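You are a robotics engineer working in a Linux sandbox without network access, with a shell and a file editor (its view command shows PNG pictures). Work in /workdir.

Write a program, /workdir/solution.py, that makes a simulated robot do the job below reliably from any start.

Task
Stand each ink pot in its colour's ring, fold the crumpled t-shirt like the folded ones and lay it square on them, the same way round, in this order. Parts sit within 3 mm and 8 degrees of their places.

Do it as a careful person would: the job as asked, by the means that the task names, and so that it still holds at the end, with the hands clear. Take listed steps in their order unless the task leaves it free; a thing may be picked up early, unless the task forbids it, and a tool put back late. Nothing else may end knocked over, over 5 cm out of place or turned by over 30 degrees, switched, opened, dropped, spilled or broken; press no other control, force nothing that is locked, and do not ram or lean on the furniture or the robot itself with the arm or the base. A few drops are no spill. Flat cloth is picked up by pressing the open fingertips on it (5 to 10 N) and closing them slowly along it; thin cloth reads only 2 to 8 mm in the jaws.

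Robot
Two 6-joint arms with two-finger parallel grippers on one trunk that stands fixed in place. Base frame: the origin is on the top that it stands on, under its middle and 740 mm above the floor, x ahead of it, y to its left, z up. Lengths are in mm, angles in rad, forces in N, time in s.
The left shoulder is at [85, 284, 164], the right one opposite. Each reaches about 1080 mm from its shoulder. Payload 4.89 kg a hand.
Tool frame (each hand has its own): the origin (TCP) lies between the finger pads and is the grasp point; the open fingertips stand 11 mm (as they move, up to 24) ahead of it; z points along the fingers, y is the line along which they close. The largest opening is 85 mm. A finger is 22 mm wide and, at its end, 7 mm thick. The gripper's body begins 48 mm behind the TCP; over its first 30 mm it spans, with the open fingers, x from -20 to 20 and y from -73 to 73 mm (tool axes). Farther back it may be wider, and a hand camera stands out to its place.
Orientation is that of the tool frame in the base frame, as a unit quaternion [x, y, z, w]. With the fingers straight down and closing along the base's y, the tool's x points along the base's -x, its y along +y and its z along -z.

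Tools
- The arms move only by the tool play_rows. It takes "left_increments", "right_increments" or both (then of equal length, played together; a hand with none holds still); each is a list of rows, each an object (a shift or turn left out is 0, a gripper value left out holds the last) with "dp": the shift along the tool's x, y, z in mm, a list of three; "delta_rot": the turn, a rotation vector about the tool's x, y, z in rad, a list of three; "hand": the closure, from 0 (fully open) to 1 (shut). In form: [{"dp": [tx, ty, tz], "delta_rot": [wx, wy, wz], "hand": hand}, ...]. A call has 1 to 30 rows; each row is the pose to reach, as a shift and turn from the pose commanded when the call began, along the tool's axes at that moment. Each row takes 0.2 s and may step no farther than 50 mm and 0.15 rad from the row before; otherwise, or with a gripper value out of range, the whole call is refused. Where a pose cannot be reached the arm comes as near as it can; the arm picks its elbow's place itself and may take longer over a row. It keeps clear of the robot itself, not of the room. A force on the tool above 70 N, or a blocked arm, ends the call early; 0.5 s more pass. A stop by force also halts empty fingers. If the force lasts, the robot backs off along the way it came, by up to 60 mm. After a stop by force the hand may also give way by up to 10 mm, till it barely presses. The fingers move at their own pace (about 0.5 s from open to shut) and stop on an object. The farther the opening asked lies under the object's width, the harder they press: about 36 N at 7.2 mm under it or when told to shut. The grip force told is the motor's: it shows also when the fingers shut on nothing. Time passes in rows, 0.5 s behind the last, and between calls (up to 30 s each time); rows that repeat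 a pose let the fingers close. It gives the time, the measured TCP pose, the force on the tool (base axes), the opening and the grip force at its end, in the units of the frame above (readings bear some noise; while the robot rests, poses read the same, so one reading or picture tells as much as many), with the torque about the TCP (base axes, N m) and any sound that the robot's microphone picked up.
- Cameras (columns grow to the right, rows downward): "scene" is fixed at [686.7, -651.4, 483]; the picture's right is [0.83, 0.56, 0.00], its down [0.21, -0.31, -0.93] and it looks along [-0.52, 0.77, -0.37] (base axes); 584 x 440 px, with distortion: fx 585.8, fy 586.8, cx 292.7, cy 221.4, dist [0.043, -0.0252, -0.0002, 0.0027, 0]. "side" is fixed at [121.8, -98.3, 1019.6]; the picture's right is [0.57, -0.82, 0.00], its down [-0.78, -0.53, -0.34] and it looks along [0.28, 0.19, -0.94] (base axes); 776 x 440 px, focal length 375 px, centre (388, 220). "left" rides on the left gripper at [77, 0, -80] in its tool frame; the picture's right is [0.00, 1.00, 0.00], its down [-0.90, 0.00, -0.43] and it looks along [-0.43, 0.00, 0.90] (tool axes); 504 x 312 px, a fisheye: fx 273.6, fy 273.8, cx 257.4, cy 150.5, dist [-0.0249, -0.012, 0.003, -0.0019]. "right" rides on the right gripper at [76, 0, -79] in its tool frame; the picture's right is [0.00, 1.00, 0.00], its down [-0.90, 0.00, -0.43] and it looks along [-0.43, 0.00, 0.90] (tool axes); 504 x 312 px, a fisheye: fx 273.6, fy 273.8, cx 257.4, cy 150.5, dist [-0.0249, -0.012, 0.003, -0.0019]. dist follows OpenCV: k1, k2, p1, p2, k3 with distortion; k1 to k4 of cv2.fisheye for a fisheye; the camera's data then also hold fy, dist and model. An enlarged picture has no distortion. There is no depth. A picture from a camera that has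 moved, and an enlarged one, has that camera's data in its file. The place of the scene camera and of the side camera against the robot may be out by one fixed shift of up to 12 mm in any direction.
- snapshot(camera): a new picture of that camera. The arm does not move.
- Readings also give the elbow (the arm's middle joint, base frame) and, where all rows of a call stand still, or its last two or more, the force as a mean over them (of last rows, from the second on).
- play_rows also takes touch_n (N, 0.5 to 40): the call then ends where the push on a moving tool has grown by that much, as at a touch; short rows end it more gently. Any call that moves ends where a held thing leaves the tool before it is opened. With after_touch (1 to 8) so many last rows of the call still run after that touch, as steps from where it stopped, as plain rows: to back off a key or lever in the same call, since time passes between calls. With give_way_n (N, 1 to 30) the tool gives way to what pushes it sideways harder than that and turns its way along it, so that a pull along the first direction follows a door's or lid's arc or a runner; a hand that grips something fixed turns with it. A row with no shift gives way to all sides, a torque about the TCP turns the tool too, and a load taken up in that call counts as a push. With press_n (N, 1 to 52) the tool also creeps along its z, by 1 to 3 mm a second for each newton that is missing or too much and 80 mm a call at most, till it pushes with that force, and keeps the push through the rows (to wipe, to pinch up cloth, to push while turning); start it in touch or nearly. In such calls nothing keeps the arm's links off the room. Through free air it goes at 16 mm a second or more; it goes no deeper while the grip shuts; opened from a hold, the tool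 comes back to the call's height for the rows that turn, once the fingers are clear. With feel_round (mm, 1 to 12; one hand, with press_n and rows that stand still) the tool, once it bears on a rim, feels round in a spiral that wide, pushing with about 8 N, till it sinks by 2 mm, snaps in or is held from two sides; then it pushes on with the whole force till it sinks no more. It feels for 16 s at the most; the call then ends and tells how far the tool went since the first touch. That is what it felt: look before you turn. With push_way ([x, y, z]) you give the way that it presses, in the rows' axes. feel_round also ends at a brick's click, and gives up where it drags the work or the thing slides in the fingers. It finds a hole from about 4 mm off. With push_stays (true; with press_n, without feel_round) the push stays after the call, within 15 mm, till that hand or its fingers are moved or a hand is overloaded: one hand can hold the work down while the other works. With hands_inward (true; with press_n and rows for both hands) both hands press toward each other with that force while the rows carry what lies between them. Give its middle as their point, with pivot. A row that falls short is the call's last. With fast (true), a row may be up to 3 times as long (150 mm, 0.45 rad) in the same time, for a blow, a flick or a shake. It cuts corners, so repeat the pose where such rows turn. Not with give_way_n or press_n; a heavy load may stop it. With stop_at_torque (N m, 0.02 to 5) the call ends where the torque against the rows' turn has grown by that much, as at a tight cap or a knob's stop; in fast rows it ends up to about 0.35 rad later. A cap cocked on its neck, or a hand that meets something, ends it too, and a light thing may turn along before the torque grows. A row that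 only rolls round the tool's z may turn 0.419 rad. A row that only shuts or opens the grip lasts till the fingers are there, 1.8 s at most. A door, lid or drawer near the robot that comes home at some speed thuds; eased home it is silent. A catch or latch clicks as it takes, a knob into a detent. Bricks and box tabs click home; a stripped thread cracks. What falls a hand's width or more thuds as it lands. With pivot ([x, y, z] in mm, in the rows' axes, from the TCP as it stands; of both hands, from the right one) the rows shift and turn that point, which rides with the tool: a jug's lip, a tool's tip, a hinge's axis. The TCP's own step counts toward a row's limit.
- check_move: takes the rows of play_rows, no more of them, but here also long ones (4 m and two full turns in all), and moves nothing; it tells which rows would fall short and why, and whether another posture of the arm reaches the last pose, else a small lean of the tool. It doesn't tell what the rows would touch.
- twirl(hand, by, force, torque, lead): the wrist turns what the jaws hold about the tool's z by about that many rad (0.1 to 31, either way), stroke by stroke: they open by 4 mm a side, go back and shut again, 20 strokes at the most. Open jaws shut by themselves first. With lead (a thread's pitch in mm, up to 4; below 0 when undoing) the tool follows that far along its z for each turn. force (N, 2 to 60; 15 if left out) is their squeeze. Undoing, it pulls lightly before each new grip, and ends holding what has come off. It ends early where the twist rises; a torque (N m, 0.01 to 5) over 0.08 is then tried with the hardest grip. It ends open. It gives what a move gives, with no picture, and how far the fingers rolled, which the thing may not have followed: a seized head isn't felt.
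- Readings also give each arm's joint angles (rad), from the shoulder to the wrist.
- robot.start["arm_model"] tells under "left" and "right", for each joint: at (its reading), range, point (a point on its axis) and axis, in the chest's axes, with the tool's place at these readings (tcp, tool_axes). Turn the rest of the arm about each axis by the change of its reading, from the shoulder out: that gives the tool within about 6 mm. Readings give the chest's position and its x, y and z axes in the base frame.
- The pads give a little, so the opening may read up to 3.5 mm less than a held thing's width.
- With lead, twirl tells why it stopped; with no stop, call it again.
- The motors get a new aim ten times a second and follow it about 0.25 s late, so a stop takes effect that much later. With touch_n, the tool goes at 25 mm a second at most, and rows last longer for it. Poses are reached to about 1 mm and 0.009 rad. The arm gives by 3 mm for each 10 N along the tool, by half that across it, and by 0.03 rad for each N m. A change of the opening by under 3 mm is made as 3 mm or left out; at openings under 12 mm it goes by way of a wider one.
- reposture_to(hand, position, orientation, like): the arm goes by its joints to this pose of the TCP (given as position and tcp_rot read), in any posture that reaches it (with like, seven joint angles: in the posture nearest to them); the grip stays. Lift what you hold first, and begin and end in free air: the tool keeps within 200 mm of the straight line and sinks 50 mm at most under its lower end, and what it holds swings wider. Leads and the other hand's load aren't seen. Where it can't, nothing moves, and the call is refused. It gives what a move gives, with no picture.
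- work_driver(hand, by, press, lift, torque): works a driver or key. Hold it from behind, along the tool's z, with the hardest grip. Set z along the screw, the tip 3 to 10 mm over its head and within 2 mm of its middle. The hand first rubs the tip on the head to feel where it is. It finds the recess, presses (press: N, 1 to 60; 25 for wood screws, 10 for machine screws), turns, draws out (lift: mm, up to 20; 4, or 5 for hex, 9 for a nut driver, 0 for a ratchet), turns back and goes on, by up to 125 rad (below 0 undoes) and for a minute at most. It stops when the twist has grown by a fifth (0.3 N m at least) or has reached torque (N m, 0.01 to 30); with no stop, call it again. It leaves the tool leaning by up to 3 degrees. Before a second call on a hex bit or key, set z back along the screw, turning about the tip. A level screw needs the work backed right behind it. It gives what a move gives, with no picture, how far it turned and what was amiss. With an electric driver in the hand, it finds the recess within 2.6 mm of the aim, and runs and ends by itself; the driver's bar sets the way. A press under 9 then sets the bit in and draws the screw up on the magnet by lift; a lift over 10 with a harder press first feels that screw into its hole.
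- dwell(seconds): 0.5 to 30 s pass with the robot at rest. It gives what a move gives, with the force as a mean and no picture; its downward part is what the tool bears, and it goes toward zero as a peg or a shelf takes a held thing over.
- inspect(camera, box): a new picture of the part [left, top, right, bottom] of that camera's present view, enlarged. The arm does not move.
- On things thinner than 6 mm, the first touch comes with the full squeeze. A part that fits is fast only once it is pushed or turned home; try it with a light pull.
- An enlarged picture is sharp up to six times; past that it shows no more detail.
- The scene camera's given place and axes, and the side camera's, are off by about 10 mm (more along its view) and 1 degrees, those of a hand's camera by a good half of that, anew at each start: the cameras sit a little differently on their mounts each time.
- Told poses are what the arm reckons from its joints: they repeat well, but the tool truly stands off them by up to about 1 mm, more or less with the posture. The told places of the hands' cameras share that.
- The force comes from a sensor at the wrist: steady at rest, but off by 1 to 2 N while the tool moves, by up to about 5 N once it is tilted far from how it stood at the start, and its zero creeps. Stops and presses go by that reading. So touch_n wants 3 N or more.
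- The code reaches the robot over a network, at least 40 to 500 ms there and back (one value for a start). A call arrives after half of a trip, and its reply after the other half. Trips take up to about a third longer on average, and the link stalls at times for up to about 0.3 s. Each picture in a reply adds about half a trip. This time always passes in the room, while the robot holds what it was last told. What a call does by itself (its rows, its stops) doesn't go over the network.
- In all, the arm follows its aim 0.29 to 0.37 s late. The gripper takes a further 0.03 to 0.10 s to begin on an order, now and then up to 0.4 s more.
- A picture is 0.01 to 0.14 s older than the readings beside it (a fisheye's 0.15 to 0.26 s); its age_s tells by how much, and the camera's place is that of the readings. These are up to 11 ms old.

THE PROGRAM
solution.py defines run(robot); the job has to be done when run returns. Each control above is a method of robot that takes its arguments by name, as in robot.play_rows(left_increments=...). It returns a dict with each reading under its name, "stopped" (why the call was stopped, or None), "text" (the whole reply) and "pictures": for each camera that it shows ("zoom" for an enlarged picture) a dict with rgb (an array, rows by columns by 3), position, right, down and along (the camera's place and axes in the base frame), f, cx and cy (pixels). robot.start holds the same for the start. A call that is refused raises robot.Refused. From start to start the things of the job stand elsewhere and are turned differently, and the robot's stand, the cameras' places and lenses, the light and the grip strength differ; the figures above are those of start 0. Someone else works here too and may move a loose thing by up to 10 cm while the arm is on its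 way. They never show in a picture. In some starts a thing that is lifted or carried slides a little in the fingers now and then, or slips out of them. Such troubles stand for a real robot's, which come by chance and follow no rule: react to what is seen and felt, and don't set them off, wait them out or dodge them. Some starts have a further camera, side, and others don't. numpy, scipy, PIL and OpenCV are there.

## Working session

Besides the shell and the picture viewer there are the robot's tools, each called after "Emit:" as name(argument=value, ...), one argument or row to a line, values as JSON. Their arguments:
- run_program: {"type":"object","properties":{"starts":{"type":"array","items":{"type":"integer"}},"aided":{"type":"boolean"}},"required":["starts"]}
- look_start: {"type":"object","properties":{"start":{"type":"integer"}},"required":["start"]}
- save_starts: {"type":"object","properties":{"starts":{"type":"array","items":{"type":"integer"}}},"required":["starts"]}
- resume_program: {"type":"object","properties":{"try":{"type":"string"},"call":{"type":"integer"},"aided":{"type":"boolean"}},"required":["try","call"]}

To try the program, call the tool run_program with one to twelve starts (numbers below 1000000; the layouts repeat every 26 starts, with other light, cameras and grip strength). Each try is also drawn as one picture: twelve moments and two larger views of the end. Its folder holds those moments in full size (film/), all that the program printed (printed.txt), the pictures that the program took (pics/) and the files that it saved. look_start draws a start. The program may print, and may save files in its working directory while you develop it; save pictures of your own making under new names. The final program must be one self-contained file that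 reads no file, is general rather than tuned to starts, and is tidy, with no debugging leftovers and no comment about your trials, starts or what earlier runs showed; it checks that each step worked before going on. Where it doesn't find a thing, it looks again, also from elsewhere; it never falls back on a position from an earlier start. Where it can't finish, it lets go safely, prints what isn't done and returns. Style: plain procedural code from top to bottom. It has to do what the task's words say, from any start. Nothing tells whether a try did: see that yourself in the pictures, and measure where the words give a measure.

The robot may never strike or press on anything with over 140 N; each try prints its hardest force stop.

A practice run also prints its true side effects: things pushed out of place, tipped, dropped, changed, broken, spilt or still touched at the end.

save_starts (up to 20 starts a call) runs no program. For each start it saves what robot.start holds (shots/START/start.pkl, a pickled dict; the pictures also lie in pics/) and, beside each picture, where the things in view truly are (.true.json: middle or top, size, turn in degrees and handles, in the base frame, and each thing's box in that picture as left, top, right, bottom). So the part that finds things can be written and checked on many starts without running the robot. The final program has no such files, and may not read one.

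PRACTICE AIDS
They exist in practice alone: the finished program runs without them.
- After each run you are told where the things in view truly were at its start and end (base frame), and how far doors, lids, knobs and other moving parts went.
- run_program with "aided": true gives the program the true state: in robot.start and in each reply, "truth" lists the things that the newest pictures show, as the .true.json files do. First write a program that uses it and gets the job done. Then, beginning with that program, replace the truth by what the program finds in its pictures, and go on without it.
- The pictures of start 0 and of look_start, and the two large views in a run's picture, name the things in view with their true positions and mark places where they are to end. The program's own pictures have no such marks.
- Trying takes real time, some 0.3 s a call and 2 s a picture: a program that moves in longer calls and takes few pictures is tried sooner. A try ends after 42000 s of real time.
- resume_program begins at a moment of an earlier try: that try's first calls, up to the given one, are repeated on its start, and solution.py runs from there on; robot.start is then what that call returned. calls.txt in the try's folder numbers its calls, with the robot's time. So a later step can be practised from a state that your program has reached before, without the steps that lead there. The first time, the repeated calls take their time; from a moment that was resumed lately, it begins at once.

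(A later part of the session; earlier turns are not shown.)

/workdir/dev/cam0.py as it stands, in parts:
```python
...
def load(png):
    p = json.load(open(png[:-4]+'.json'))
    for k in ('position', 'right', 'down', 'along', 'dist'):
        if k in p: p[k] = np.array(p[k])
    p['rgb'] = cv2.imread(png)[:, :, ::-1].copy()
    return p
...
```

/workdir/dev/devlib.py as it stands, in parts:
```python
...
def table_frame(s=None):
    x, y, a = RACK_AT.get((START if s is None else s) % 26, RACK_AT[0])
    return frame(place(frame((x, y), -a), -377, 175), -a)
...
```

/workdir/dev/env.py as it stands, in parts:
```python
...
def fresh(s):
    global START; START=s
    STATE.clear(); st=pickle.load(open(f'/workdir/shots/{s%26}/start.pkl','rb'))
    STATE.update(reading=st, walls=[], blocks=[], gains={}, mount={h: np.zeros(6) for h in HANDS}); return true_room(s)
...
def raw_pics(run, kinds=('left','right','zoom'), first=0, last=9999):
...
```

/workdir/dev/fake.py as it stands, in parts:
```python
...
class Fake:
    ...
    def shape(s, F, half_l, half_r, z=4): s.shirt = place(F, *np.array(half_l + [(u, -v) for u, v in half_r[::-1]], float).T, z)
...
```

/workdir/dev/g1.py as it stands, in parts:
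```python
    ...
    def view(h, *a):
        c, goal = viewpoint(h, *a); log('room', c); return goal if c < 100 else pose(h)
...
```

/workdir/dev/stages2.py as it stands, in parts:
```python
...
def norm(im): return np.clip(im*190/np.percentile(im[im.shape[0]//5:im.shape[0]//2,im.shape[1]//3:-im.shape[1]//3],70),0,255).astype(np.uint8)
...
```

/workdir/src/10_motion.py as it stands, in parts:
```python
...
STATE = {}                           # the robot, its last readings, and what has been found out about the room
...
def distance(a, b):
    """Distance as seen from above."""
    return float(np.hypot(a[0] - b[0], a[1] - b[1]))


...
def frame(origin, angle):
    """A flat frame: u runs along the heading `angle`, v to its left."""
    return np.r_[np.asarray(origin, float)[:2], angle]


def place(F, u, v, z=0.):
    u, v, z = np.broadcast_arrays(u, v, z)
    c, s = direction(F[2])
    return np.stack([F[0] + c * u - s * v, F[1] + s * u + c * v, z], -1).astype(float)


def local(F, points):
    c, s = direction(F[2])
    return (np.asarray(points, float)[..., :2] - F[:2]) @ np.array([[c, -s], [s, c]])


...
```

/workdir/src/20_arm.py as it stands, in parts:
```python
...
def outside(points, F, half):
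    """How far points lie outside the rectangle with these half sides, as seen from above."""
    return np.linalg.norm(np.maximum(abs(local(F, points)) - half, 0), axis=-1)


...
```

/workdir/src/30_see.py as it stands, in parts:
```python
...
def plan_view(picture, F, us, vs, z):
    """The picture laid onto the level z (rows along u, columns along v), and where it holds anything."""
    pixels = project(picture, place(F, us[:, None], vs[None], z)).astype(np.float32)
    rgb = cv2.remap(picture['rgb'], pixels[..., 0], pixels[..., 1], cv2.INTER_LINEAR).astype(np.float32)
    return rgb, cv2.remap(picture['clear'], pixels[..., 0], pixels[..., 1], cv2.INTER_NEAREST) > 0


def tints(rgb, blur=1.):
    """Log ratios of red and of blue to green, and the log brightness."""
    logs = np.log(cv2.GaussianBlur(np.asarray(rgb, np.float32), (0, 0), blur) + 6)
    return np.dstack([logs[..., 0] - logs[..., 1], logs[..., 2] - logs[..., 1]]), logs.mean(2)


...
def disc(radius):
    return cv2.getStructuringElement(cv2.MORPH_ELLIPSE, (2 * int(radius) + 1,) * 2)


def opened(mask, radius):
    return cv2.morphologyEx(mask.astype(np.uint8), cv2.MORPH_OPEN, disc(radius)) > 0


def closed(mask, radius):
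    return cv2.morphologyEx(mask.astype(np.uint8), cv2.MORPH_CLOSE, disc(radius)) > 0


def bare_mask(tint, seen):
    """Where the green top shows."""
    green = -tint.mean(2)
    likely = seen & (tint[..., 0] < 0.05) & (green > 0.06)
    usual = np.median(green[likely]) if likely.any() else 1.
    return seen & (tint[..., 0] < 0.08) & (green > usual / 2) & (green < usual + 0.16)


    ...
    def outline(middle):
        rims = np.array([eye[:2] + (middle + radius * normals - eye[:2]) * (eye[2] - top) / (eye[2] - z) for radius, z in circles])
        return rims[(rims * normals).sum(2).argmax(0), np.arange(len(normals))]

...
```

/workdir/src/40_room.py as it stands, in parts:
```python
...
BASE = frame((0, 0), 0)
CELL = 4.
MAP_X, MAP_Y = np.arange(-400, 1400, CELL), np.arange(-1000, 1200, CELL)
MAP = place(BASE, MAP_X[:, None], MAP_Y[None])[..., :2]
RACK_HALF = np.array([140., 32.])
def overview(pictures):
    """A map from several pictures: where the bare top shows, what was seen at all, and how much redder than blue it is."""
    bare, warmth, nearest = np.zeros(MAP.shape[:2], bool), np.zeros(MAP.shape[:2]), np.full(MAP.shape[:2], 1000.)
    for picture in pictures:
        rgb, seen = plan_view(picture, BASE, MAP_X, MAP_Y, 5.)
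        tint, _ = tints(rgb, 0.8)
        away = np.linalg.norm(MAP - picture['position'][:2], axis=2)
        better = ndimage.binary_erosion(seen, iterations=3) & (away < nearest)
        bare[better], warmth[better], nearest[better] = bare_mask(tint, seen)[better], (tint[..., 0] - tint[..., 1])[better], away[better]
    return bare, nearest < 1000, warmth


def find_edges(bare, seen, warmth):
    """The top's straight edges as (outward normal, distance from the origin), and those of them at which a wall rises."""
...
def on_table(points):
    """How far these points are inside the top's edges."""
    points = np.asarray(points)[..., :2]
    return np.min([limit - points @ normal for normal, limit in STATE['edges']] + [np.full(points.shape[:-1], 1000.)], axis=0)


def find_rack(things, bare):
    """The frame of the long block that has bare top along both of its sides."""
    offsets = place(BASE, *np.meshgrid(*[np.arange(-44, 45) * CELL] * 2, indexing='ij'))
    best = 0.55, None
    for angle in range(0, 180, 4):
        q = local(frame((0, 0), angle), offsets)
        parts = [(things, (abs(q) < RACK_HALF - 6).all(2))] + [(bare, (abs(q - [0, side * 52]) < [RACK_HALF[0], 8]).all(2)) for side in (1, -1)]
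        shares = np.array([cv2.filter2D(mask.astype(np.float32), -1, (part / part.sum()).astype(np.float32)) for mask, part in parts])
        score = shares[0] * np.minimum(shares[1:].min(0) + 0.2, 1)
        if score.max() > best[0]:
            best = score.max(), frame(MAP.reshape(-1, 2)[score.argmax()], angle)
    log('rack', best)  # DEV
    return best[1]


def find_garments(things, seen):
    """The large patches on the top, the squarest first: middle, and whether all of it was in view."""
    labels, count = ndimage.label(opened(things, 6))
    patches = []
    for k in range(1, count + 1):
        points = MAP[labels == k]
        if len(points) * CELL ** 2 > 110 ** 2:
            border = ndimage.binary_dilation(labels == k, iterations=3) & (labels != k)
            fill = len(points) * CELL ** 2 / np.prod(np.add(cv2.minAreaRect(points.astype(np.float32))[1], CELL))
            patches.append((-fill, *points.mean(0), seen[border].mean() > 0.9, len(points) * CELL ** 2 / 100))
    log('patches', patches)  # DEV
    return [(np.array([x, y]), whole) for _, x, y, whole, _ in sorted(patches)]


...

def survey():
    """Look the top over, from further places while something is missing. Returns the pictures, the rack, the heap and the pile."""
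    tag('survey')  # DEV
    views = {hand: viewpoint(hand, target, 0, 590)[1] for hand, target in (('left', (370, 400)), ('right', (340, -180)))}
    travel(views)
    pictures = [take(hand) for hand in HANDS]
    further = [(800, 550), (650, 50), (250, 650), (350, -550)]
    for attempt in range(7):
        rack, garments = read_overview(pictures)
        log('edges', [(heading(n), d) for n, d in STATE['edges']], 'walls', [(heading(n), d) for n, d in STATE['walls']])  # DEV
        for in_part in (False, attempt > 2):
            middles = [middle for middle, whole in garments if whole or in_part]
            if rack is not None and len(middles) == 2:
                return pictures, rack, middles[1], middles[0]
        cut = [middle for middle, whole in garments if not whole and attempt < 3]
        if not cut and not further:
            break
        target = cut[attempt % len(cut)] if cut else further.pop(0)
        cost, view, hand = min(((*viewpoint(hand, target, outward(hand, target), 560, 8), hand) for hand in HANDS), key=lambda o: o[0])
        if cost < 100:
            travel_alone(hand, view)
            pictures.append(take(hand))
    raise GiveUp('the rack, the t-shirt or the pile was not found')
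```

Emit:
run_program(
  starts=[1,27,2,53],
  aided=true,
)

```text
start 1: the program ran to its end; ended at 16 s after 14 calls; force stops 0; side effects: tee pile was pushed out of place; picture: runs/044_start1/film.png
truly, at the start (base frame, mm): red ink pot middle [381.0, 58.0, 25.0], turned 75.0 degrees; orange ink pot middle [442.0, -134.0, 25.0], turned -171.0 degrees; green ink pot middle [552.0, 36.0, 25.0], turned 86.0 degrees; teal ink pot middle [452.0, 34.0, 25.0], turned 47.0 degrees; black ink pot middle [499.0, -10.0, 25.0], turned 166.0 degrees; crumpled cream t-shirt middle [588.0, 244.0, 21.0], its own corners (two of the hem, then the upper outer ends) [[618.0, 215.0, 3.0], [639.0, 226.0, 2.0], [631.0, 330.0, 1.0], [629.0, 113.0, 2.0]], the middle of its top edge [561.0, 202.0, 1.0], 29% lying open; folded cream t-shirt middle [832.0, 532.0, 31.0], turned 46.0 degrees; folded cream t-shirt middle [822.0, 537.0, 10.0], turned 44.0 degrees
truly, at the end (base frame, mm): red ink pot middle [381.0, 58.0, 25.0], turned 75.0 degrees; orange ink pot middle [442.0, -134.0, 25.0], turned -171.0 degrees; green ink pot middle [552.0, 36.0, 25.0], turned 86.0 degrees; teal ink pot middle [452.0, 34.0, 25.0], turned 47.0 degrees; black ink pot middle [499.0, -10.0, 25.0], turned 166.0 degrees; crumpled cream t-shirt middle [588.0, 244.0, 21.0], its own corners (two of the hem, then the upper outer ends) [[618.0, 215.0, 3.0], [639.0, 226.0, 2.0], [631.0, 330.0, 1.0], [629.0, 113.0, 2.0]], the middle of its top edge [561.0, 202.0, 1.0], 29% lying open; folded cream t-shirt middle [781.0, 482.0, 31.0], turned 50.0 degrees; folded cream t-shirt middle [768.0, 486.0, 10.0], turned 48.0 degrees

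start 27: the program ran to its end; ended at 20 s after 14 calls; force stops 0; side effects: tee pile was pushed out of place; picture: runs/044_start27/film.png
truly, at the start (base frame, mm): red ink pot middle [381.0, 58.0, 25.0], turned 75.0 degrees; orange ink pot middle [442.0, -134.0, 25.0], turned -171.0 degrees; green ink pot middle [552.0, 36.0, 25.0], turned 86.0 degrees; teal ink pot middle [452.0, 34.0, 25.0], turned 47.0 degrees; black ink pot middle [499.0, -10.0, 25.0], turned 166.0 degrees; crumpled cream t-shirt middle [588.0, 244.0, 21.0], its own corners (two of the hem, then the upper outer ends) [[618.0, 215.0, 3.0], [639.0, 226.0, 2.0], [631.0, 330.0, 1.0], [629.0, 113.0, 2.0]], the middle of its top edge [561.0, 202.0, 1.0], 29% lying open; ink pot rack middle [284.0, -37.0, 10.0], turned 45.0 degrees
truly, at the end (base frame, mm): red ink pot middle [381.0, 58.0, 25.0], turned 75.0 degrees; orange ink pot middle [442.0, -134.0, 25.0], turned -171.0 degrees; green ink pot middle [552.0, 36.0, 25.0], turned 86.0 degrees; teal ink pot middle [452.0, 34.0, 25.0], turned 47.0 degrees; black ink pot middle [499.0, -10.0, 25.0], turned 166.0 degrees; crumpled cream t-shirt middle [588.0, 244.0, 21.0], its own corners (two of the hem, then the upper outer ends) [[618.0, 215.0, 3.0], [639.0, 226.0, 2.0], [631.0, 330.0, 1.0], [629.0, 113.0, 2.0]], the middle of its top edge [561.0, 202.0, 1.0], 29% lying open; folded cream t-shirt middle [784.0, 483.0, 31.0], turned 48.0 degrees; folded cream t-shirt middle [773.0, 487.0, 10.0], turned 45.0 degrees

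start 2: the program ran to its end; ended at 18 s after 14 calls; force stops 0; side effects: tee pile was pushed out of place; picture: runs/044_start2/film.png
truly, at the start (base frame, mm): red ink pot middle [513.0, 487.0, 25.0], turned -143.0 degrees; orange ink pot middle [636.0, 421.0, 25.0], turned -142.0 degrees; green ink pot middle [739.0, 296.0, 25.0], turned -90.0 degrees; teal ink pot middle [631.0, 298.0, 25.0], turned 145.0 degrees; black ink pot middle [663.0, 354.0, 25.0], turned -59.0 degrees; crumpled cream t-shirt middle [760.0, 542.0, 21.0], its own corners (two of the hem, then the upper outer ends) [[762.0, 501.0, 2.0], [786.0, 494.0, 2.0], [850.0, 576.0, 1.0], [701.0, 419.0, 2.0]], the middle of its top edge [712.0, 530.0, 1.0], 28% lying open; ink pot rack middle [532.0, 211.0, 10.0], turned 45.0 degrees
truly, at the end (base frame, mm): red ink pot middle [513.0, 487.0, 25.0], turned -143.0 degrees; orange ink pot middle [636.0, 421.0, 25.0], turned -142.0 degrees; green ink pot middle [739.0, 296.0, 25.0], turned -90.0 degrees; teal ink pot middle [631.0, 298.0, 25.0], turned 145.0 degrees; black ink pot middle [663.0, 354.0, 25.0], turned -59.0 degrees; crumpled cream t-shirt middle [760.0, 542.0, 21.0], its own corners (two of the hem, then the upper outer ends) [[762.0, 501.0, 2.0], [786.0, 494.0, 2.0], [850.0, 576.0, 1.0], [701.0, 419.0, 2.0]], the middle of its top edge [712.0, 530.0, 1.0], 28% lying open; folded cream t-shirt middle [1009.0, 718.0, 31.0], turned 56.0 degrees; folded cream t-shirt middle [994.0, 717.0, 10.0], turned 53.0 degrees

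start 53: the program ran to its end; ended at 16 s after 13 calls; force stops 0; side effects: none; picture: runs/044_start53/film.png
truly, at the start (base frame, mm): red ink pot middle [381.0, 58.0, 25.0], turned 75.0 degrees; orange ink pot middle [442.0, -134.0, 25.0], turned -171.0 degrees; green ink pot middle [552.0, 36.0, 25.0], turned 86.0 degrees; teal ink pot middle [452.0, 34.0, 25.0], turned 47.0 degrees; black ink pot middle [499.0, -10.0, 25.0], turned 166.0 degrees; crumpled cream t-shirt middle [588.0, 244.0, 21.0], its own corners (two of the hem, then the upper outer ends) [[618.0, 215.0, 3.0], [639.0, 226.0, 2.0], [631.0, 330.0, 1.0], [629.0, 113.0, 2.0]], the middle of its top edge [561.0, 202.0, 1.0], 29% lying open; folded cream t-shirt middle [832.0, 532.0, 31.0], turned 46.0 degrees; folded cream t-shirt middle [822.0, 536.0, 10.0], turned 44.0 degrees
truly, at the end (base frame, mm): red ink pot middle [381.0, 58.0, 25.0], turned 75.0 degrees; orange ink pot middle [442.0, -134.0, 25.0], turned -171.0 degrees; green ink pot middle [552.0, 36.0, 25.0], turned 86.0 degrees; teal ink pot middle [452.0, 34.0, 25.0], turned 47.0 degrees; black ink pot middle [499.0, -10.0, 25.0], turned 166.0 degrees; crumpled cream t-shirt middle [588.0, 244.0, 21.0], its own corners (two of the hem, then the upper outer ends) [[618.0, 215.0, 3.0], [639.0, 226.0, 2.0], [631.0, 330.0, 1.0], [629.0, 113.0, 2.0]], the middle of its top edge [561.0, 202.0, 1.0], 28% lying open; folded cream t-shirt middle [851.0, 564.0, 10.0], turned 42.0 degrees; folded cream t-shirt middle [871.0, 562.0, 31.0], turned 42.0 degrees
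```

```bash
cd /workdir; cp dev/release42.py solution.py; for s in 1 27 2 53; do echo == $s; cut -c1-220 runs/044_start$s/log.txt; done
```

```text
== 1
   travel room 63.6
  #1 t=3.4 real=3 rows=13  l:[834, 533, 116] e=1 F=[-0.1, -0.3, 0.2]  w=0.0 r:[427, -729, 260] e=1 F=[0.0, 0.1, 0.0]  w=85.2  
before [[[362.2, 613.4], 31.0, 91.0, 0], [[351.5, 609.9], 10.0, 89.0, 0]]
  #3 t=6.8 real=7 rows=5 {'touch_n': 6} l:[833, 534, 61] e=7 F=[0.3, -0.1, 1.8] [0.02, 0.03, 0.0] w=0.0 stopped in row 5 (left hand): the force on the tool changed by as much as was as 
  #4 t=8.1 real=10 rows=3  l:[833, 534, 62] e=0 F=[0.1, -0.2, 2.3]  w=0.0  
  #5 t=9.6 real=13 rows=4  l:[815, 516, 62] e=1 F=[0.7, 1.1, 3.0]  w=0.0  
drag1 [[[362.2, 600.7], 30.0, 93.0, 0], [[350.8, 595.0], 10.0, 90.0, 0]]
  #7 t=11.2 real=18 rows=4  l:[798, 499, 61] e=1 F=[1.4, 1.5, 2.8]  w=0.0  
drag2 [[[360.7, 585.1], 30.0, 95.0, 0], [[348.7, 578.8], 10.0, 92.0, 0]]
  #9 t=12.9 real=22 rows=4  l:[780, 480, 62] e=0 F=[1.3, 1.9, 2.5]  w=0.0  
drag3 [[[361.4, 561.8], 30.0, 95.0, 0], [[349.4, 555.4], 10.0, 93.0, 0]]
  #11 t=14.5 real=27 rows=4  l:[762, 462, 61] e=1 F=[1.6, 1.2, 2.6]  w=0.0  
drag4 [[[361.4, 542.0], 29.0, 95.0, 0], [[349.4, 535.6], 10.0, 93.0, 0]]
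  #13 t=15.9 real=30 rows=2  l:[762, 463, 141] e=1 F=[-0.3, -0.4, -0.5]  w=0.0  
after [[[361.4, 542.0], 31.0, 95.0, 0], [[349.4, 535.6], 10.0, 93.0, 0]]
== 27
   travel room 47.3
  #1 t=3.5 real=3 rows=13  l:[833, 533, 116] e=1 F=[-0.4, -0.1, 0.1]  w=0.0 r:[427, -729, 260] e=0 F=[0.5, 0.1, 0.3]  w=85.0  
before [[[362.2, 613.4], 31.0, 91.0, 0], [[352.3, 609.2], 10.0, 89.0, 0]]
  #3 t=7.5 real=8 rows=5 {'touch_n': 15} l:[833, 533, 62] e=8 F=[-0.9, -0.3, 1.2] [0.0, -0.04, 0.01] w=0.0 stopped in row 5 (left hand): the force on the tool changed by as much as was as 
  #4 t=9.1 real=12 rows=3  l:[833, 533, 63] e=1 F=[0.0, 0.0, 2.1]  w=0.0  
  #5 t=10.9 real=16 rows=4  l:[815, 516, 62] e=1 F=[0.7, 1.6, 2.4]  w=0.0  
drag1 [[[362.2, 603.5], 30.0, 91.0, 0], [[352.3, 600.7], 10.0, 88.0, 0]]
  #7 t=13.1 real=21 rows=4  l:[798, 498, 62] e=1 F=[1.4, 2.1, 2.7]  w=0.0  
drag2 [[[362.9, 585.8], 29.0, 92.0, 0], [[353.0, 581.6], 10.0, 89.0, 0]]
  #9 t=15.3 real=27 rows=4  l:[780, 480, 62] e=0 F=[1.1, 1.6, 2.6]  w=0.0  
drag3 [[[361.4, 567.5], 29.0, 93.0, 0], [[350.1, 563.2], 10.0, 90.0, 0]]
  #11 t=17.6 real=32 rows=4  l:[762, 462, 62] e=0 F=[1.7, 2.2, 3.1]  w=0.0  
drag4 [[[362.9, 544.8], 29.0, 93.0, 0], [[351.5, 540.6], 10.0, 90.0, 0]]
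  #13 t=19.4 real=36 rows=2  l:[762, 463, 141] e=1 F=[-0.9, 0.0, -0.4]  w=0.0  
after [[[362.9, 544.8], 31.0, 93.0, 0], [[352.3, 539.9], 10.0, 90.0, 0]]
== 2
   travel room 38.6
  #1 t=4.6 real=4 rows=18  l:[1043, 754, 117] e=1 F=[-1.1, 1.4, -0.1]  w=0.0 r:[427, -728, 260] e=1 F=[0.4, 0.7, 0.3]  w=85.3  
before [[[361.4, 614.1], 31.0, 91.0, 0], [[351.5, 609.9], 10.0, 89.0, 0]]
  #3 t=8.3 real=9 rows=5 {'touch_n': 8} l:[1043, 753, 62] e=7 F=[-0.1, 1.6, 2.5] [-0.22, -0.03, -0.11] w=0.0 stopped in row 5 (left hand): the force on the tool changed by as much as was as 
  #4 t=9.7 real=12 rows=3  l:[1043, 754, 62] e=0 F=[1.1, 2.0, 2.7]  w=0.0  
  #5 t=11.3 real=16 rows=4  l:[1025, 736, 62] e=0 F=[0.8, 3.1, 2.7]  w=0.0  
drag1 [[[357.2, 592.9], 30.0, 98.0, 0], [[346.6, 582.3], 10.0, 96.0, 0]]
  #7 t=13.1 real=20 rows=4  l:[1008, 717, 62] e=1 F=[1.4, 3.3, 2.3]  w=0.0  
drag2 [[[357.9, 568.2], 30.0, 99.0, 0], [[346.6, 558.3], 10.0, 96.0, 0]]
  #9 t=14.8 real=25 rows=4  l:[989, 701, 62] e=1 F=[2.0, 2.7, 2.9]  w=0.0  
drag3 [[[355.8, 544.8], 29.0, 100.0, 0], [[344.5, 533.5], 10.0, 97.0, 0]]
  #11 t=16.6 real=29 rows=4  l:[973, 682, 62] e=1 F=[1.5, 3.3, 3.0]  w=0.0  
drag4 [[[355.8, 520.8], 30.0, 101.0, 0], [[345.9, 509.5], 10.0, 98.0, 0]]
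  #13 t=18.1 real=32 rows=2  l:[971, 682, 141] e=2 F=[-0.1, 1.2, -0.1]  w=0.0  
after [[[355.8, 520.8], 31.0, 101.0, 0], [[345.9, 509.5], 10.0, 98.0, 0]]
== 53
   travel room 52.7
  #1 t=3.6 real=3 rows=14  l:[732, 438, 106] e=1 F=[0.4, -0.1, 1.4]  w=80.4 r:[428, -729, 260] e=0 F=[-0.3, 0.4, 0.2]  w=85.2  
before [[[362.2, 613.4], 31.0, 91.0, 0], [[352.3, 609.2], 10.0, 89.0, 0]]
  #3 t=7.3 real=11 rows=6 {'touch_n': 5} l:[732, 438, 36] e=0 F=[0.4, -0.7, 0.8] [0.01, 0.14, 0.14] w=80.4  
  #4 t=8.9 real=20 rows=3 {'touch_n': 30} l:[747, 452, 36] e=1 F=[0.6, -0.6, 0.8] [0.01, 0.13, 0.14] w=80.4  
push1 [[[352.3, 609.2], 10.0, 89.0, 0], [[362.2, 613.4], 31.0, 91.0, 0]]
  #6 t=10.6 real=23 rows=3 {'touch_n': 30} l:[760, 466, 36] e=1 F=[-0.8, -1.5, 1.2] [0.11, 0.08, 0.12] w=80.4  
push2 [[[352.3, 610.6], 10.0, 88.0, 0], [[367.1, 622.6], 31.0, 88.0, 0]]
  #8 t=12.4 real=26 rows=3 {'touch_n': 30} l:[775, 480, 36] e=0 F=[0.7, -2.3, 4.1] [0.14, 0.24, 0.22] w=80.8  
push3 [[[353.7, 629.0], 10.0, 88.0, 0], [[368.5, 642.4], 31.0, 87.0, 0]]
  #10 t=14.1 real=30 rows=3 {'touch_n': 30} l:[788, 495, 36] e=0 F=[-1.9, -1.7, 3.7] [0.01, 0.12, 0.09] w=80.8  
push4 [[[353.0, 649.5], 10.0, 87.0, 0], [[368.5, 662.2], 31.0, 87.0, 0]]
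  #12 t=15.8 real=33 rows=4  l:[733, 439, 114] e=2 F=[0.6, 0.6, 0.6]  w=80.4  
after [[[353.0, 649.5], 10.0, 87.0, 0], [[368.5, 662.2], 31.0, 87.0, 0]]
```

```bash
cd /workdir; export OMP_NUM_THREADS=1; cp -r src src_bak_1640; cat dev/fake.py; ls runs/*/my/*survey*.pkl 2>/dev/null | wc -l; ls -d runs/*/my | wc -l
```

```text
"""Kinematic stand-in for the robot with drawn pictures: checks row limits and reports low clearances."""
import pickle, json, sys, os, numpy as np, cv2, time
from scipy.spatial.transform import Rotation
COL = dict(black=(45, 45, 45), teal=(25, 150, 160), green=(70, 160, 50), orange=(235, 130, 50), red=(200, 30, 25))
class Refused(Exception): pass
class Fake:
    Refused = Refused
    def __init__(s, n, M):
        s.M = M; s.start = pickle.load(open(f'/workdir/shots/{n%26}/start.pkl', 'rb')); T = {}; globals().update({k: M[k] for k in 'place frame local direction heading project rays at'.split()})
        for c in s.start['pictures']:
            for t in json.load(open(f'/workdir/shots/{n%26}/pics/000_{c}.true.json'))['things']: T[t['name']] = t
        s.start['truth'] = list(T.values()); s.r = {k: v for k, v in s.start.items() if k != 'pictures'}; s.T = M['table_frame'](n); s.r['stopped'] = None; s.r['text'] = ''
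        s.pots = {c: at(T[c + ' ink pot']['centre'] if c + ' ink pot' in T else place(s.T, 250 + 50 * k, -60), 0) for k, c in enumerate(COL)}; s.held = {}; s.stage = 0; s.cloth = set()
        t = T.get('crumpled cream t-shirt'); oc = t and np.array(t['own_corners'])
        s.shirt = place(frame(t['centre'], heading(oc[3] - oc[2])) if t else frame(place(s.T, 307, 216), s.T[2] - 65), *np.load('/workdir/dev/heap.npy').T, 8)
    def pose(s, h): return np.array(s.r[h + '_position']), Rotation.from_quat(s.r[h + '_tcp_rot']).as_matrix()
    def shape(s, F, half_l, half_r, z=4): s.shirt = place(F, *np.array(half_l + [(u, -v) for u, v in half_r[::-1]], float).T, z)
    def release(s):
        tips = [s.pose(h)[0] + 24 * s.pose(h)[1][:, 2] for h in ('left', 'right')]; s.stage += 1; K = s.M['STATE']['kept']
        full = [(-430, 0), (-430, 150), (-170, 157), (-130, 198), (-70, 190), (-12, 90), (0, 57), (-12, 0)]; strip = [(-430, 0), (-430, 91), (-12, 91), (0, 57), (-12, 0)]; pk = [(-219, 0), (-219, 91)] + strip[2:]
        F = frame(place(K['flat'], 215, 0), K['flat'][2])
        if s.stage == 1: s.shape(K['swung'], *[[(-140, 0), (-140, 150), (60, 160), (100, 215), (135, 210), (135, 0)]] * 2)
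        if s.stage in (2, 3, 4, 5): s.shape(F, *[(full, full), (strip, full), (strip, strip), (pk, pk)][s.stage - 2])
        if s.stage == 6: s.shape(frame(place(K['pile'], 110, 0), K['pile'][2]), pk, pk, 52)
    def play_rows(s, left_increments=None, right_increments=None, **o):
        M = s.M; r = s.r = dict(s.r); lim = 3 if o.get('fast') else 1; P = {}; r['stopped'] = None; had = len(s.cloth)
        for h, rows in (('left', left_increments), ('right', right_increments)):
            if not rows: continue
            p0, R0 = s.pose(h); P[h] = [(p0, R0)]
            assert len(rows) <= 30
            for w in rows:
                p, R = p0 + R0 @ w['dp'], R0 @ Rotation.from_rotvec(w['delta_rot']).as_matrix()
                assert np.linalg.norm(p - P[h][-1][0]) <= 50*lim and M['angle_between'](R, P[h][-1][1]) <= .15*lim, 'step'
                if h in s.held and p[2] < 47 and o.get('touch_n'): p[2] = 47; r['stopped'] = 'touch'
                P[h].append((p, R))
                if h in s.held: s.pots[s.held[h]] = p - [0, 0, 42]
                if 'hand' in w:
                    r[h+'_width'] = 85*(1-w['hand']); near = [c for c, q in s.pots.items() if np.linalg.norm(q + [0, 0, 42] - p) < 8]
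                    if w['hand'] < 1: s.held.pop(h, 0); s.cloth.discard(h)
                    elif near: s.held[h] = near[0]; r[h+'_width'] = 31.6
                    else: s.cloth.add(h); r[h+'_width'] = 8. if s.stage == 5 else 2.8
            r[h+'_position'] = p.tolist(); r[h+'_tcp_rot'] = Rotation.from_matrix(R).as_quat().tolist()
        if had and not s.cloth: s.release()
        n = max(map(len, P.values())); keep = M['STATE']['walls']; M['true_room'](); room = M['room_along']({h: P[h][1:] for h in P}); M['STATE']['walls'] = keep
        if room < 8: print('   LOW', M['START'], 'call', M['STATE'].get('ncall', 0)+1, round(room), M['STATE'].get('tag'))
        r['time_s'] = round(r['time_s'] + .2*(n-1) + .7, 1)
        return r
    def dwell(s, seconds): return s.r
    def draw(s, pic, w, h):
        told = pic
        if os.environ.get('MOUNT') and s.hand == 'left': pic = s.M['mounted'](dict(pic, tool=s.pose('left'), told=[np.array(pic[k]) for k in ('position', 'right', 'down', 'along')]), np.array(eval(os.environ['MOUNT']), float))
        k = 2; big = dict(pic, f=pic['f'] * k, fy=pic.get('fy', pic['f']) * k, cx=pic['cx'] * k + .5, cy=pic['cy'] * k + .5); e = pic['position']
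        d = rays(big, np.dstack(np.meshgrid(np.arange(w * k), np.arange(h * k)))); q = local(s.T, e + d * (-e[2] / np.minimum(d[..., 2:], -1e-3)))
        im = np.zeros((h * k, w * k, 3), np.uint8); im[:] = (105, 130, 115); im[q[..., 0] > 570] = (170, 125, 85); im[(q[..., 0] < -235) | (q[..., 1] > 825)] = (175, 175, 180)
        def fill(P, c, hull=False):
            if ((P - e) @ pic['along']).min() < 5: return
            P = np.vstack([np.linspace(a, b, 6) for a, b in zip(P, np.roll(P, -1, 0))]); px = np.round(project(big, P) * 16).astype(np.int32)
            cv2.fillPoly(im, [cv2.convexHull(px) if hull else px], c, shift=4)
        circle = lambda p, r, z: place(frame(p, 0), *(r * direction(np.arange(0, 360, 10))).T, z)
        fill(place(s.T, [237, 517, 517, 237], [-207, -207, -143, -143], 19), (235, 210, 165))
        for n, c in enumerate(COL.values()): fill(circle(place(s.T, 269 + 54 * n, -175), 23.7, 19), c); fill(circle(place(s.T, 269 + 54 * n, -175), 17.5, 19), (150, 110, 70))
        fill(place(frame(place(s.T, 362, 615), s.T[2] + 181), [-110, -110, 98, 110, 98, 110, 98], [-91, 91, 91, 57, 0, -57, -91], 40), (215, 208, 195)); fill(circle(place(s.T, 402, 615), 10, 42), (200, 60, 60))
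        fill(s.shirt, (218, 211, 198))
        for c, p in sorted(s.pots.items(), key=lambda t: -np.linalg.norm(t[1] - e)):
            fill(np.vstack([circle(p, 16, 19 if 4 < p[2] < 19 else p[2]), circle(p, 15.3, p[2] + 49)]), tuple(int(.8 * v) for v in COL[c]), True); fill(circle(p, 15.3, p[2] + 49), COL[c])
        return dict(told, rgb=cv2.resize(im, (w, h), interpolation=cv2.INTER_AREA))
    def camera(s, h):
        s.hand = h; p, R = s.pose(h); a = np.radians(25.5)
        return dict(s.start['pictures'][h], position=p + R @ [77, 0, -80], right=R[:, 1], down=R @ [-np.cos(a), 0, -np.sin(a)], along=R @ [-np.sin(a), 0, np.cos(a)])
    def snapshot(s, camera): return {'pictures': {camera: s.draw(s.camera(camera), 504, 312) if camera in ('left', 'right') else s.start['pictures']['scene']}}
    def inspect(s, camera, box):
        if camera == 'scene': return {'pictures': {'zoom': s.start['pictures']['scene']}}
        c = s.camera(camera); assert 0 <= box[0] < box[2] <= 504 and 0 <= box[1] < box[3] <= 312
        a = rays(c, np.array([box[0] + box[2], box[1] + box[3]]) / 2); dn = np.cross(a, c['right']); dn /= np.linalg.norm(dn)
        return {'pictures': {'zoom': s.draw(dict(position=c['position'], along=a, down=dn, right=np.cross(dn, a), cx=252, cy=252, f=252 / np.tan((box[2] - box[0]) / 2 / c['f'])), 504, 504)}}
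if __name__ == '__main__':
    for n in map(int, sys.argv[1:]):
        d = f'/tmp/fake_start{n}'; os.system(f'rm -rf {d}; mkdir -p {d}'); os.chdir(d); t0 = time.time()
        M = {}; exec(compile(open('/workdir/solution.py').read(), 'solution.py', 'exec'), M); f = Fake(n, M)
        M['run'](f); print(n, 'time', f.r['time_s'], 'stage', f.stage, 'cpu', round(time.time() - t0), flush=True)
223
120
```

```bash
cd /workdir; export OMP_NUM_THREADS=1
python3 - <<'E'
p='src/40_room.py'; s=open(p).read()
s=s.replace('''    """A map from several pictures: where the bare top shows, what was seen at all, and how much redder than blue it is."""
    bare, warmth, nearest = np.zeros(MAP.shape[:2], bool), np.zeros(MAP.shape[:2]), np.full(MAP.shape[:2], 1000.)
''','''    """A map from several pictures: where the bare top shows, what was seen at all, and its tints."""
    bare, colours, nearest = np.zeros(MAP.shape[:2], bool), np.zeros(MAP.shape), np.full(MAP.shape[:2], 1000.)
''')
s=s.replace('''        bare[better], warmth[better], nearest[better] = bare_mask(tint, seen)[better], (tint[..., 0] - tint[..., 1])[better], away[better]
    return bare, nearest < 1000, warmth
''','''        bare[better], colours[better], nearest[better] = bare_mask(tint, seen)[better], tint[better], away[better]
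    return bare, nearest < 1000, colours
''')
s=s.replace('''def find_rack(things, bare):
    """The frame of the long block that has bare top along both of its sides."""''','''def find_rack(things, bare, least=0.55):
    """The frame of the long block that has bare top along both of its sides, if at least this much of it shows so."""''')
s=s.replace("    best = 0.55, None\n    for angle in range(0, 180, 4):\n        q = local(frame((0, 0), angle), offsets)","    best = least, None\n    for angle in range(0, 180, 4):\n        q = local(frame((0, 0), angle), offsets)")
a=s.index('def find_garments('); b=s.index('def survey(')
s=s[:a]+'''def find_garments(things, seen, colours):
    """The large patches on the top, the squarest first: middle, and whether all of it was in view. Glare, unlike cloth, has no sharp outline."""
    labels, count = ndimage.label(opened(things, 6))
    steps = cv2.morphologyEx(colours[..., 0], cv2.MORPH_GRADIENT, disc(2))
    patches = []
    for k in range(1, count + 1):
        points = MAP[labels == k]
        if len(points) * CELL ** 2 > 110 ** 2:
            border = ndimage.binary_dilation(labels == k, iterations=3) & (labels != k)
            fill = len(points) * CELL ** 2 / np.prod(np.add(cv2.minAreaRect(points.astype(np.float32))[1], CELL))
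            sharpness = np.median(steps[ndimage.binary_dilation(labels == k) & border])
            patches.append((-fill, *points.mean(0), seen[border].mean() > 0.9, 100 * sharpness))
    log('patches', patches)  # DEV
    return [(np.array([x, y]), whole) for _, x, y, whole, _ in sorted(patches)]


def read_overview(pictures, least):
    """Note the edges and walls; returns the rack's frame and the garments."""
    bare, seen, colours = overview(pictures)
    STATE['edges'], walls = find_edges(bare, seen, colours[..., 0] - colours[..., 1])
    STATE['walls'] = STATE['walls'][:1] + walls
    things = seen & ~bare & (on_table(MAP) > 12)
    rack = find_rack(ndimage.binary_fill_holes(closed(things, 3)), bare, least)
    if rack is not None:
        things &= outside(MAP, rack, RACK_HALF) > 15
    return rack, find_garments(things, seen, colours)


'''+s[b:]
s=s.replace("rack, garments = read_overview(pictures)","rack, garments = read_overview(pictures, 0.75 if attempt < 5 else 0.55)")
open(p,'w').write(s)
E
cat > /tmp/s3.py <<'E'
exec(open('/workdir/dev/env.py').read())
LOG=[]
def log(*a): LOG.append(a)
def one(name,s,ps):
    T=table_frame(s); STATE['edges']=[]; STATE['walls']=[(np.array([-1., 0.]), 235.)]; LOG.clear()
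    rack,g=read_overview(ps,0.4); R=[a for a in LOG if a[0]=='rack'][0][1]; P=[a for a in LOG if a[0]=='patches'][0][1]
    gr=[]
    for p in ps:
        rgb,seen=plan_view(p,BASE,MAP_X,MAP_Y,5.); t=tints(rgb,.8)[0]; green=-t.mean(2); q=local(T,MAP); near=np.linalg.norm(MAP-p['position'][:2],axis=2)<800
        tab=seen&near&(q[...,0]>-200)&(q[...,0]<550)&(q[...,1]<800)&(q[...,1]>-900); wall=seen&near&(q[...,1]>860)
        gr.append((int(100*np.percentile(green[tab],25)) if tab.sum()>500 else None,int(100*np.percentile(green[wall],85)) if wall.sum()>500 else None))
    print(name,len(ps),'rack',round(R[0],2),None if rack is None else int(distance(rack,place(T,377,-175))),[(local(T,p[1:3]).round().astype(int).tolist(),round(-p[0],2),int(p[3]),round(p[4],1)) for p in P],gr,flush=True)
for s in (291,262):
    fresh(s); P=raw_pics(f'043_start{s}'); ks=sorted(P)
    for n in (2,4,7): one(s,s,[P[k] for k in ks[:n]])
for d in sorted(glob.glob('/workdir/runs/0[34]*/my'))[::-1][:70]:
    fs=sorted(glob.glob(d+'/*survey*.pkl'))
    if not fs or d.split('/')[-2]<'036': continue
    s=int(d.split('start')[1].split('/')[0].split('_')[0]); fresh(s)
    one(d.split('/')[-2],s,[pickle.load(open(f,'rb'))[0] for f in fs])
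E
timeout 300 python3 /tmp/s3.py
```

```text
291 2 rack 1.0 18 [([233, -719], np.float64(0.63), 1, np.float64(2.8)), ([362, 267], np.float64(0.75), 1, np.float64(18.0)), ([353, 621], np.float64(0.81), 1, np.float64(24.9))] [(12, 4), (7, None)]
291 4 rack 1.0 18 [([217, 1022], np.float64(0.77), 0, np.float64(7.7)), ([231, -717], np.float64(0.65), 1, np.float64(2.8)), ([362, 267], np.float64(0.75), 1, np.float64(18.0)), ([353, 621], np.float64(0.81), 1, np.float64(24.9)), ([941, -128], np.float64(0.7), 0, np.float64(11.5))] [(12, 4), (7, None), (None, 4), (4, None)]
291 7 rack 1.0 18 [([112, 1012], np.float64(0.77), 0, np.float64(8.2)), ([231, -717], np.float64(0.65), 1, np.float64(2.8)), ([362, 267], np.float64(0.75), 1, np.float64(18.0)), ([358, 618], np.float64(0.77), 1, np.float64(25.9)), ([978, -105], np.float64(0.82), 0, np.float64(9.6))] [(12, 4), (7, None), (None, 4), (4, None), (14, None), (7, None), (12, 5)]
262 2 rack 0.63 237 [] [(12, None), (14, None)]
262 4 rack 0.61 229 [([318, 239], np.float64(0.7), 1, np.float64(15.6)), ([365, 625], np.float64(0.92), 1, np.float64(20.5))] [(12, None), (14, None), (11, None), (12, 0)]
262 7 rack 0.89 4 [([313, 219], np.float64(0.72), 1, np.float64(16.3)), ([365, 625], np.float64(0.92), 1, np.float64(20.5))] [(12, None), (14, None), (11, None), (12, 0), (11, None), (8, None), (9, None)]
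040_start258 2 rack 0.98 20 [([354, 618], np.float64(0.88), 1, np.float64(27.0)), ([389, 249], np.float64(0.76), 1, np.float64(24.2))] [(8, 0), (11, None)]
040_start239 2 rack 0.91 11 [([366, 286], np.float64(0.74), 1, np.float64(20.3)), ([362, 640], np.float64(0.83), 1, np.float64(23.6))] [(12, 3), (13, None)]
040_start237 2 rack 0.91 13 [([365, 209], np.float64(0.71), 1, np.float64(20.9)), ([357, 621], np.float64(0.88), 1, np.float64(24.6))] [(8, 1), (13, None)]
040_start232 2 rack 1.0 9 [([359, 611], np.float64(0.88), 1, np.float64(27.1)), ([395, 254], np.float64(0.74), 1, np.float64(25.7))] [(10, 0), (11, None)]
040_start213 2 rack 0.93 11 [([365, 274], np.float64(0.75), 1, np.float64(22.8)), ([365, 625], np.float64(0.88), 1, np.float64(26.9))] [(8, 0), (8, None)]
040_start211 2 rack 1.0 13 [([357, 631], np.float64(0.85), 1, np.float64(24.3)), ([371, 204], np.float64(0.69), 1, np.float64(20.6))] [(12, 4), (15, None)]
040_start207 2 rack 0.73 4 [([274, 260], np.float64(0.74), 1, np.float64(19.5)), ([354, 629], np.float64(0.86), 1, np.float64(25.1))] [(11, 1), (12, None)]
040_start206 2 rack 0.66 7 [([361, 618], np.float64(0.86), 1, np.float64(25.2)), ([394, 248], np.float64(0.76), 1, np.float64(19.2))] [(11, 1), (12, None)]
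040_start187 2 rack 0.95 4 [([353, 279], np.float64(0.77), 1, np.float64(18.8)), ([351, 616], np.float64(0.89), 1, np.float64(22.9))] [(9, 1), (10, None)]
040_start186 3 rack 0.76 5 [([357, 615], np.float64(0.83), 1, np.float64(25.4)), ([376, 230], np.float64(0.76), 1, np.float64(20.1))] [(13, 2), (12, None), (8, 1)]
040_start185 2 rack 1.0 19 [([359, 205], np.float64(0.7), 1, np.float64(20.3)), ([355, 622], np.float64(0.88), 1, np.float64(23.9))] [(10, 1), (11, None)]
040_start182 5 rack 0.91 4 [([438, 772], np.float64(0.66), 1, np.float64(15.8)), ([955, -343], np.float64(0.8), 0, np.float64(23.8))] [(18, 9), (12, None), (10, None), (None, None), (24, 9)]
039_start180 2 rack 0.96 4 [([348, 629], np.float64(0.86), 1, np.float64(23.4)), ([388, 259], np.float64(0.74), 1, np.float64(18.2))] [(11, 0), (10, None)]
039_start179 3 rack 0.95 9 [([362, 626], np.float64(0.85), 1, np.float64(24.9)), ([386, 244], np.float64(0.75), 1, np.float64(20.0))] [(11, 1), (11, None), (11, 0)]
039_start175 3 rack 0.95 9 [([371, 619], np.float64(0.86), 1, np.float64(24.6)), ([389, 270], np.float64(0.76), 1, np.float64(22.7))] [(12, 0), (13, None), (6, 0)]
039_start174 3 rack 0.97 21 [([362, 280], np.float64(0.75), 1, np.float64(19.1)), ([361, 619], np.float64(0.88), 1, np.float64(23.3))] [(11, 0), (11, None), (5, 0)]
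039_start173 3 rack 0.89 9 [([285, 232], np.float64(0.77), 1, np.float64(18.6)), ([361, 615], np.float64(0.83), 1, np.float64(24.1))] [(9, 0), (9, None), (8, 0)]
039_start169 3 rack 0.73 7 [([358, 609], np.float64(0.86), 1, np.float64(22.5)), ([401, 196], np.float64(0.75), 1, np.float64(18.5))] [(11, 1), (11, None), (6, 0)]
039_start163 3 rack 0.8 7 [([353, 248], np.float64(0.76), 1, np.float64(17.6)), ([366, 617], np.float64(0.88), 1, np.float64(23.1))] [(9, 0), (11, None), (6, 0)]
039_start162 3 rack 0.9 9 [([265, 182], np.float64(0.76), 1, np.float64(24.6)), ([364, 615], np.float64(0.86), 1, np.float64(24.4))] [(11, 0), (13, None), (11, 0)]
039_start161 2 rack 0.87 7 [([359, 276], np.float64(0.74), 1, np.float64(20.3)), ([355, 623], np.float64(0.86), 1, np.float64(25.7))] [(11, 1), (11, None)]
039_start160 3 rack 0.86 13 [([367, 616], np.float64(0.85), 1, np.float64(23.2)), ([387, 225], np.float64(0.76), 1, np.float64(17.0))] [(9, 0), (13, None), (4, 0)]
039_start159 2 rack 1.0 8 [([369, 207], np.float64(0.73), 1, np.float64(24.1)), ([358, 621], np.float64(0.86), 1, np.float64(27.1))] [(9, 0), (11, None)]
039_start156 4 rack 1.0 24 [([313, 202], np.float64(0.74), 1, np.float64(20.1)), ([367, 613], np.float64(0.84), 1, np.float64(25.2))] [(11, 2), (8, None), (8, 2), (9, None)]
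038_start155 2 rack 0.97 5 [([274, 260], np.float64(0.75), 1, np.float64(25.5)), ([354, 619], np.float64(0.88), 1, np.float64(29.0))] [(9, 0), (10, None)]
038_start152 2 rack 0.91 5 [([353, 630], np.float64(0.87), 1, np.float64(27.4)), ([376, 177], np.float64(0.73), 1, np.float64(21.2))] [(11, 2), (12, None)]
038_start150 3 rack 0.85 9 [([304, 263], np.float64(0.75), 1, np.float64(12.4)), ([356, 612], np.float64(0.86), 1, np.float64(14.0))] [(10, 1), (12, None), (8, 1)]
038_start149 3 rack 0.87 10 [([384, 266], np.float64(0.75), 1, np.float64(21.7)), ([368, 616], np.float64(0.85), 1, np.float64(28.0))] [(11, 1), (11, None), (4, 1)]
038_start148 3 rack 0.78 7 [([362, 274], np.float64(0.75), 1, np.float64(18.2)), ([366, 615], np.float64(0.85), 1, np.float64(24.1))] [(12, 2), (9, None), (7, 2)]
038_start147 3 rack 0.99 13 [([281, 231], np.float64(0.76), 1, np.float64(20.4)), ([359, 610], np.float64(0.85), 1, np.float64(23.4))] [(11, 3), (11, None), (10, 3)]
038_start140 3 rack 0.92 9 [([280, 217], np.float64(0.74), 1, np.float64(15.4)), ([371, 613], np.float64(0.84), 1, np.float64(18.8))] [(9, 1), (11, None), (9, 1)]
038_start139 4 rack 0.99 14 [([389, 175], np.float64(0.76), 1, np.float64(20.7)), ([364, 627], np.float64(0.85), 1, np.float64(23.0))] [(13, 3), (12, None), (13, 2), (12, None)]
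038_start138 3 rack 0.93 3 [([344, 281], np.float64(0.75), 1, np.float64(18.1)), ([362, 621], np.float64(0.86), 1, np.float64(21.9))] [(14, 4), (12, None), (11, 4)]
038_start137 3 rack 0.93 3 [([361, 252], np.float64(0.76), 1, np.float64(19.8)), ([368, 626], np.float64(0.85), 1, np.float64(23.8))] [(12, 3), (13, None), (8, 3)]
038_start136 3 rack 0.89 8 [([268, 181], np.float64(0.75), 1, np.float64(12.2)), ([362, 617], np.float64(0.85), 1, np.float64(19.6))] [(10, 2), (12, None), (10, 2)]
038_start133 2 rack 0.91 11 [([366, 208], np.float64(0.72), 1, np.float64(18.6)), ([369, 626], np.float64(0.88), 1, np.float64(25.2))] [(10, 1), (11, None)]
037_start117 3 rack 0.97 1 [([365, 623], np.float64(0.86), 1, np.float64(25.4)), ([416, 199], np.float64(0.8), 1, np.float64(16.8))] [(11, 1), (13, None), (5, 1)]
037_start114 3 rack 0.81 11 [([281, 217], np.float64(0.74), 1, np.float64(18.4)), ([362, 612], np.float64(0.84), 1, np.float64(23.6))] [(11, 1), (12, None), (11, 1)]
037_start113 9 rack 1.0 15 [([392, 181], np.float64(0.74), 1, np.float64(27.5)), ([369, 629], np.float64(0.87), 1, np.float64(29.4))] [(12, 1), (13, None), (12, 0), (13, None), (14, 0), (13, 0), (2, 0), (14, 0), (5, None)]
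037_start112 3 rack 0.99 13 [([356, 272], np.float64(0.75), 1, np.float64(22.5)), ([375, 619], np.float64(0.87), 1, np.float64(23.6))] [(11, 0), (11, None), (5, 0)]
037_start111 3 rack 0.83 7 [([345, 237], np.float64(0.76), 1, np.float64(21.6)), ([363, 609], np.float64(0.86), 1, np.float64(24.0))] [(8, 0), (12, None), (6, 0)]
037_start109 2 rack 0.94 11 [([366, 279], np.float64(0.75), 1, np.float64(25.4)), ([361, 624], np.float64(0.88), 1, np.float64(27.5))] [(14, 2), (12, None)]
037_start108 3 rack 0.99 13 [([360, 619], np.float64(0.82), 1, np.float64(27.8)), ([375, 233], np.float64(0.76), 1, np.float64(20.2))] [(12, 2), (12, None), (7, 2)]
037_start107 2 rack 1.0 11 [([370, 199], np.float64(0.68), 1, np.float64(22.2)), ([367, 608], np.float64(0.86), 1, np.float64(24.1))] [(12, 1), (14, None)]
037_start104 3 rack 0.92 13 [([311, 207], np.float64(0.77), 1, np.float64(13.5)), ([364, 612], np.float64(0.82), 1, np.float64(24.8))] [(8, 0), (10, None), (8, 0)]
037_start102 2 rack 1.0 3 [([357, 615], np.float64(0.86), 1, np.float64(29.0)), ([394, 249], np.float64(0.75), 1, np.float64(23.9))] [(13, 2), (13, None)]
037_start101 3 rack 1.0 15 [([357, 640], np.float64(0.8), 1, np.float64(23.5)), ([393, 245], np.float64(0.73), 1, np.float64(22.6))] [(14, 4), (14, None), (15, 3)]
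037_start100 2 rack 0.74 7 [([375, 174], np.float64(0.72), 1, np.float64(17.3)), ([353, 628], np.float64(0.88), 1, np.float64(26.0))] [(10, 1), (12, None)]
036_start87 3 rack 0.76 14 [([392, 170], np.float64(0.68), 1, np.float64(22.6)), ([367, 620], np.float64(0.88), 1, np.float64(25.4))] [(11, 0), (12, None), (12, 0)]
036_start83 2 rack 0.85 7 [([356, 279], np.float64(0.76), 1, np.float64(20.7)), ([354, 631], np.float64(0.85), 1, np.float64(26.4))] [(11, 2), (12, None)]
036_start78 3 rack 0.9 15 [([318, 209], np.float64(0.73), 1, np.float64(16.0)), ([374, 616], np.float64(0.85), 1, np.float64(25.6))] [(11, 3), (10, None), (9, 3)]
036_start74 2 rack 0.92 13 [([344, 616], np.float64(0.87), 1, np.float64(23.7)), ([367, 172], np.float64(0.71), 1, np.float64(19.0))] [(10, 0), (9, None)]
036_start65 3 rack 0.75 11 [([371, 626], np.float64(0.86), 1, np.float64(14.1)), ([418, 204], np.float64(0.75), 1, np.float64(11.2))] [(10, 2), (10, None), (5, 2)]
036_start62 3 rack 0.69 7 [([285, 220], np.float64(0.75), 1, np.float64(26.7)), ([365, 615], np.float64(0.86), 1, np.float64(27.0))] [(13, 2), (15, None), (12, 2)]
036_start60 3 rack 0.91 3 [([348, 273], np.float64(0.77), 1, np.float64(18.9)), ([368, 616], np.float64(0.86), 1, np.float64(27.0))] [(8, -1), (10, None), (4, -1)]
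036_start59 3 rack 0.72 5 [([354, 250], np.float64(0.75), 1, np.float64(18.4)), ([361, 618], np.float64(0.83), 1, np.float64(24.9))] [(12, 3), (13, None), (11, 3)]
036_start56 3 rack 0.81 17 [([364, 613], np.float64(0.85), 1, np.float64(24.5)), ([383, 222], np.float64(0.75), 1, np.float64(19.7))] [(12, 2), (13, None), (6, 2)]
036_start55 2 rack 1.0 13 [([348, 622], np.float64(0.86), 1, np.float64(22.6)), ([370, 210], np.float64(0.76), 1, np.float64(12.8))] [(10, 1), (10, None)]
036_start54 4 rack 0.6 279 [([352, 241], np.float64(0.78), 1, np.float64(19.0)), ([382, 628], np.float64(0.92), 1, np.float64(25.0))] [(11, None), (11, None), (11, None), (12, 0)]
036_start50 2 rack 0.67 7 [([346, 630], np.float64(0.83), 1, np.float64(25.1)), ([386, 254], np.float64(0.75), 1, np.float64(18.4))] [(11, 2), (12, None)]
```

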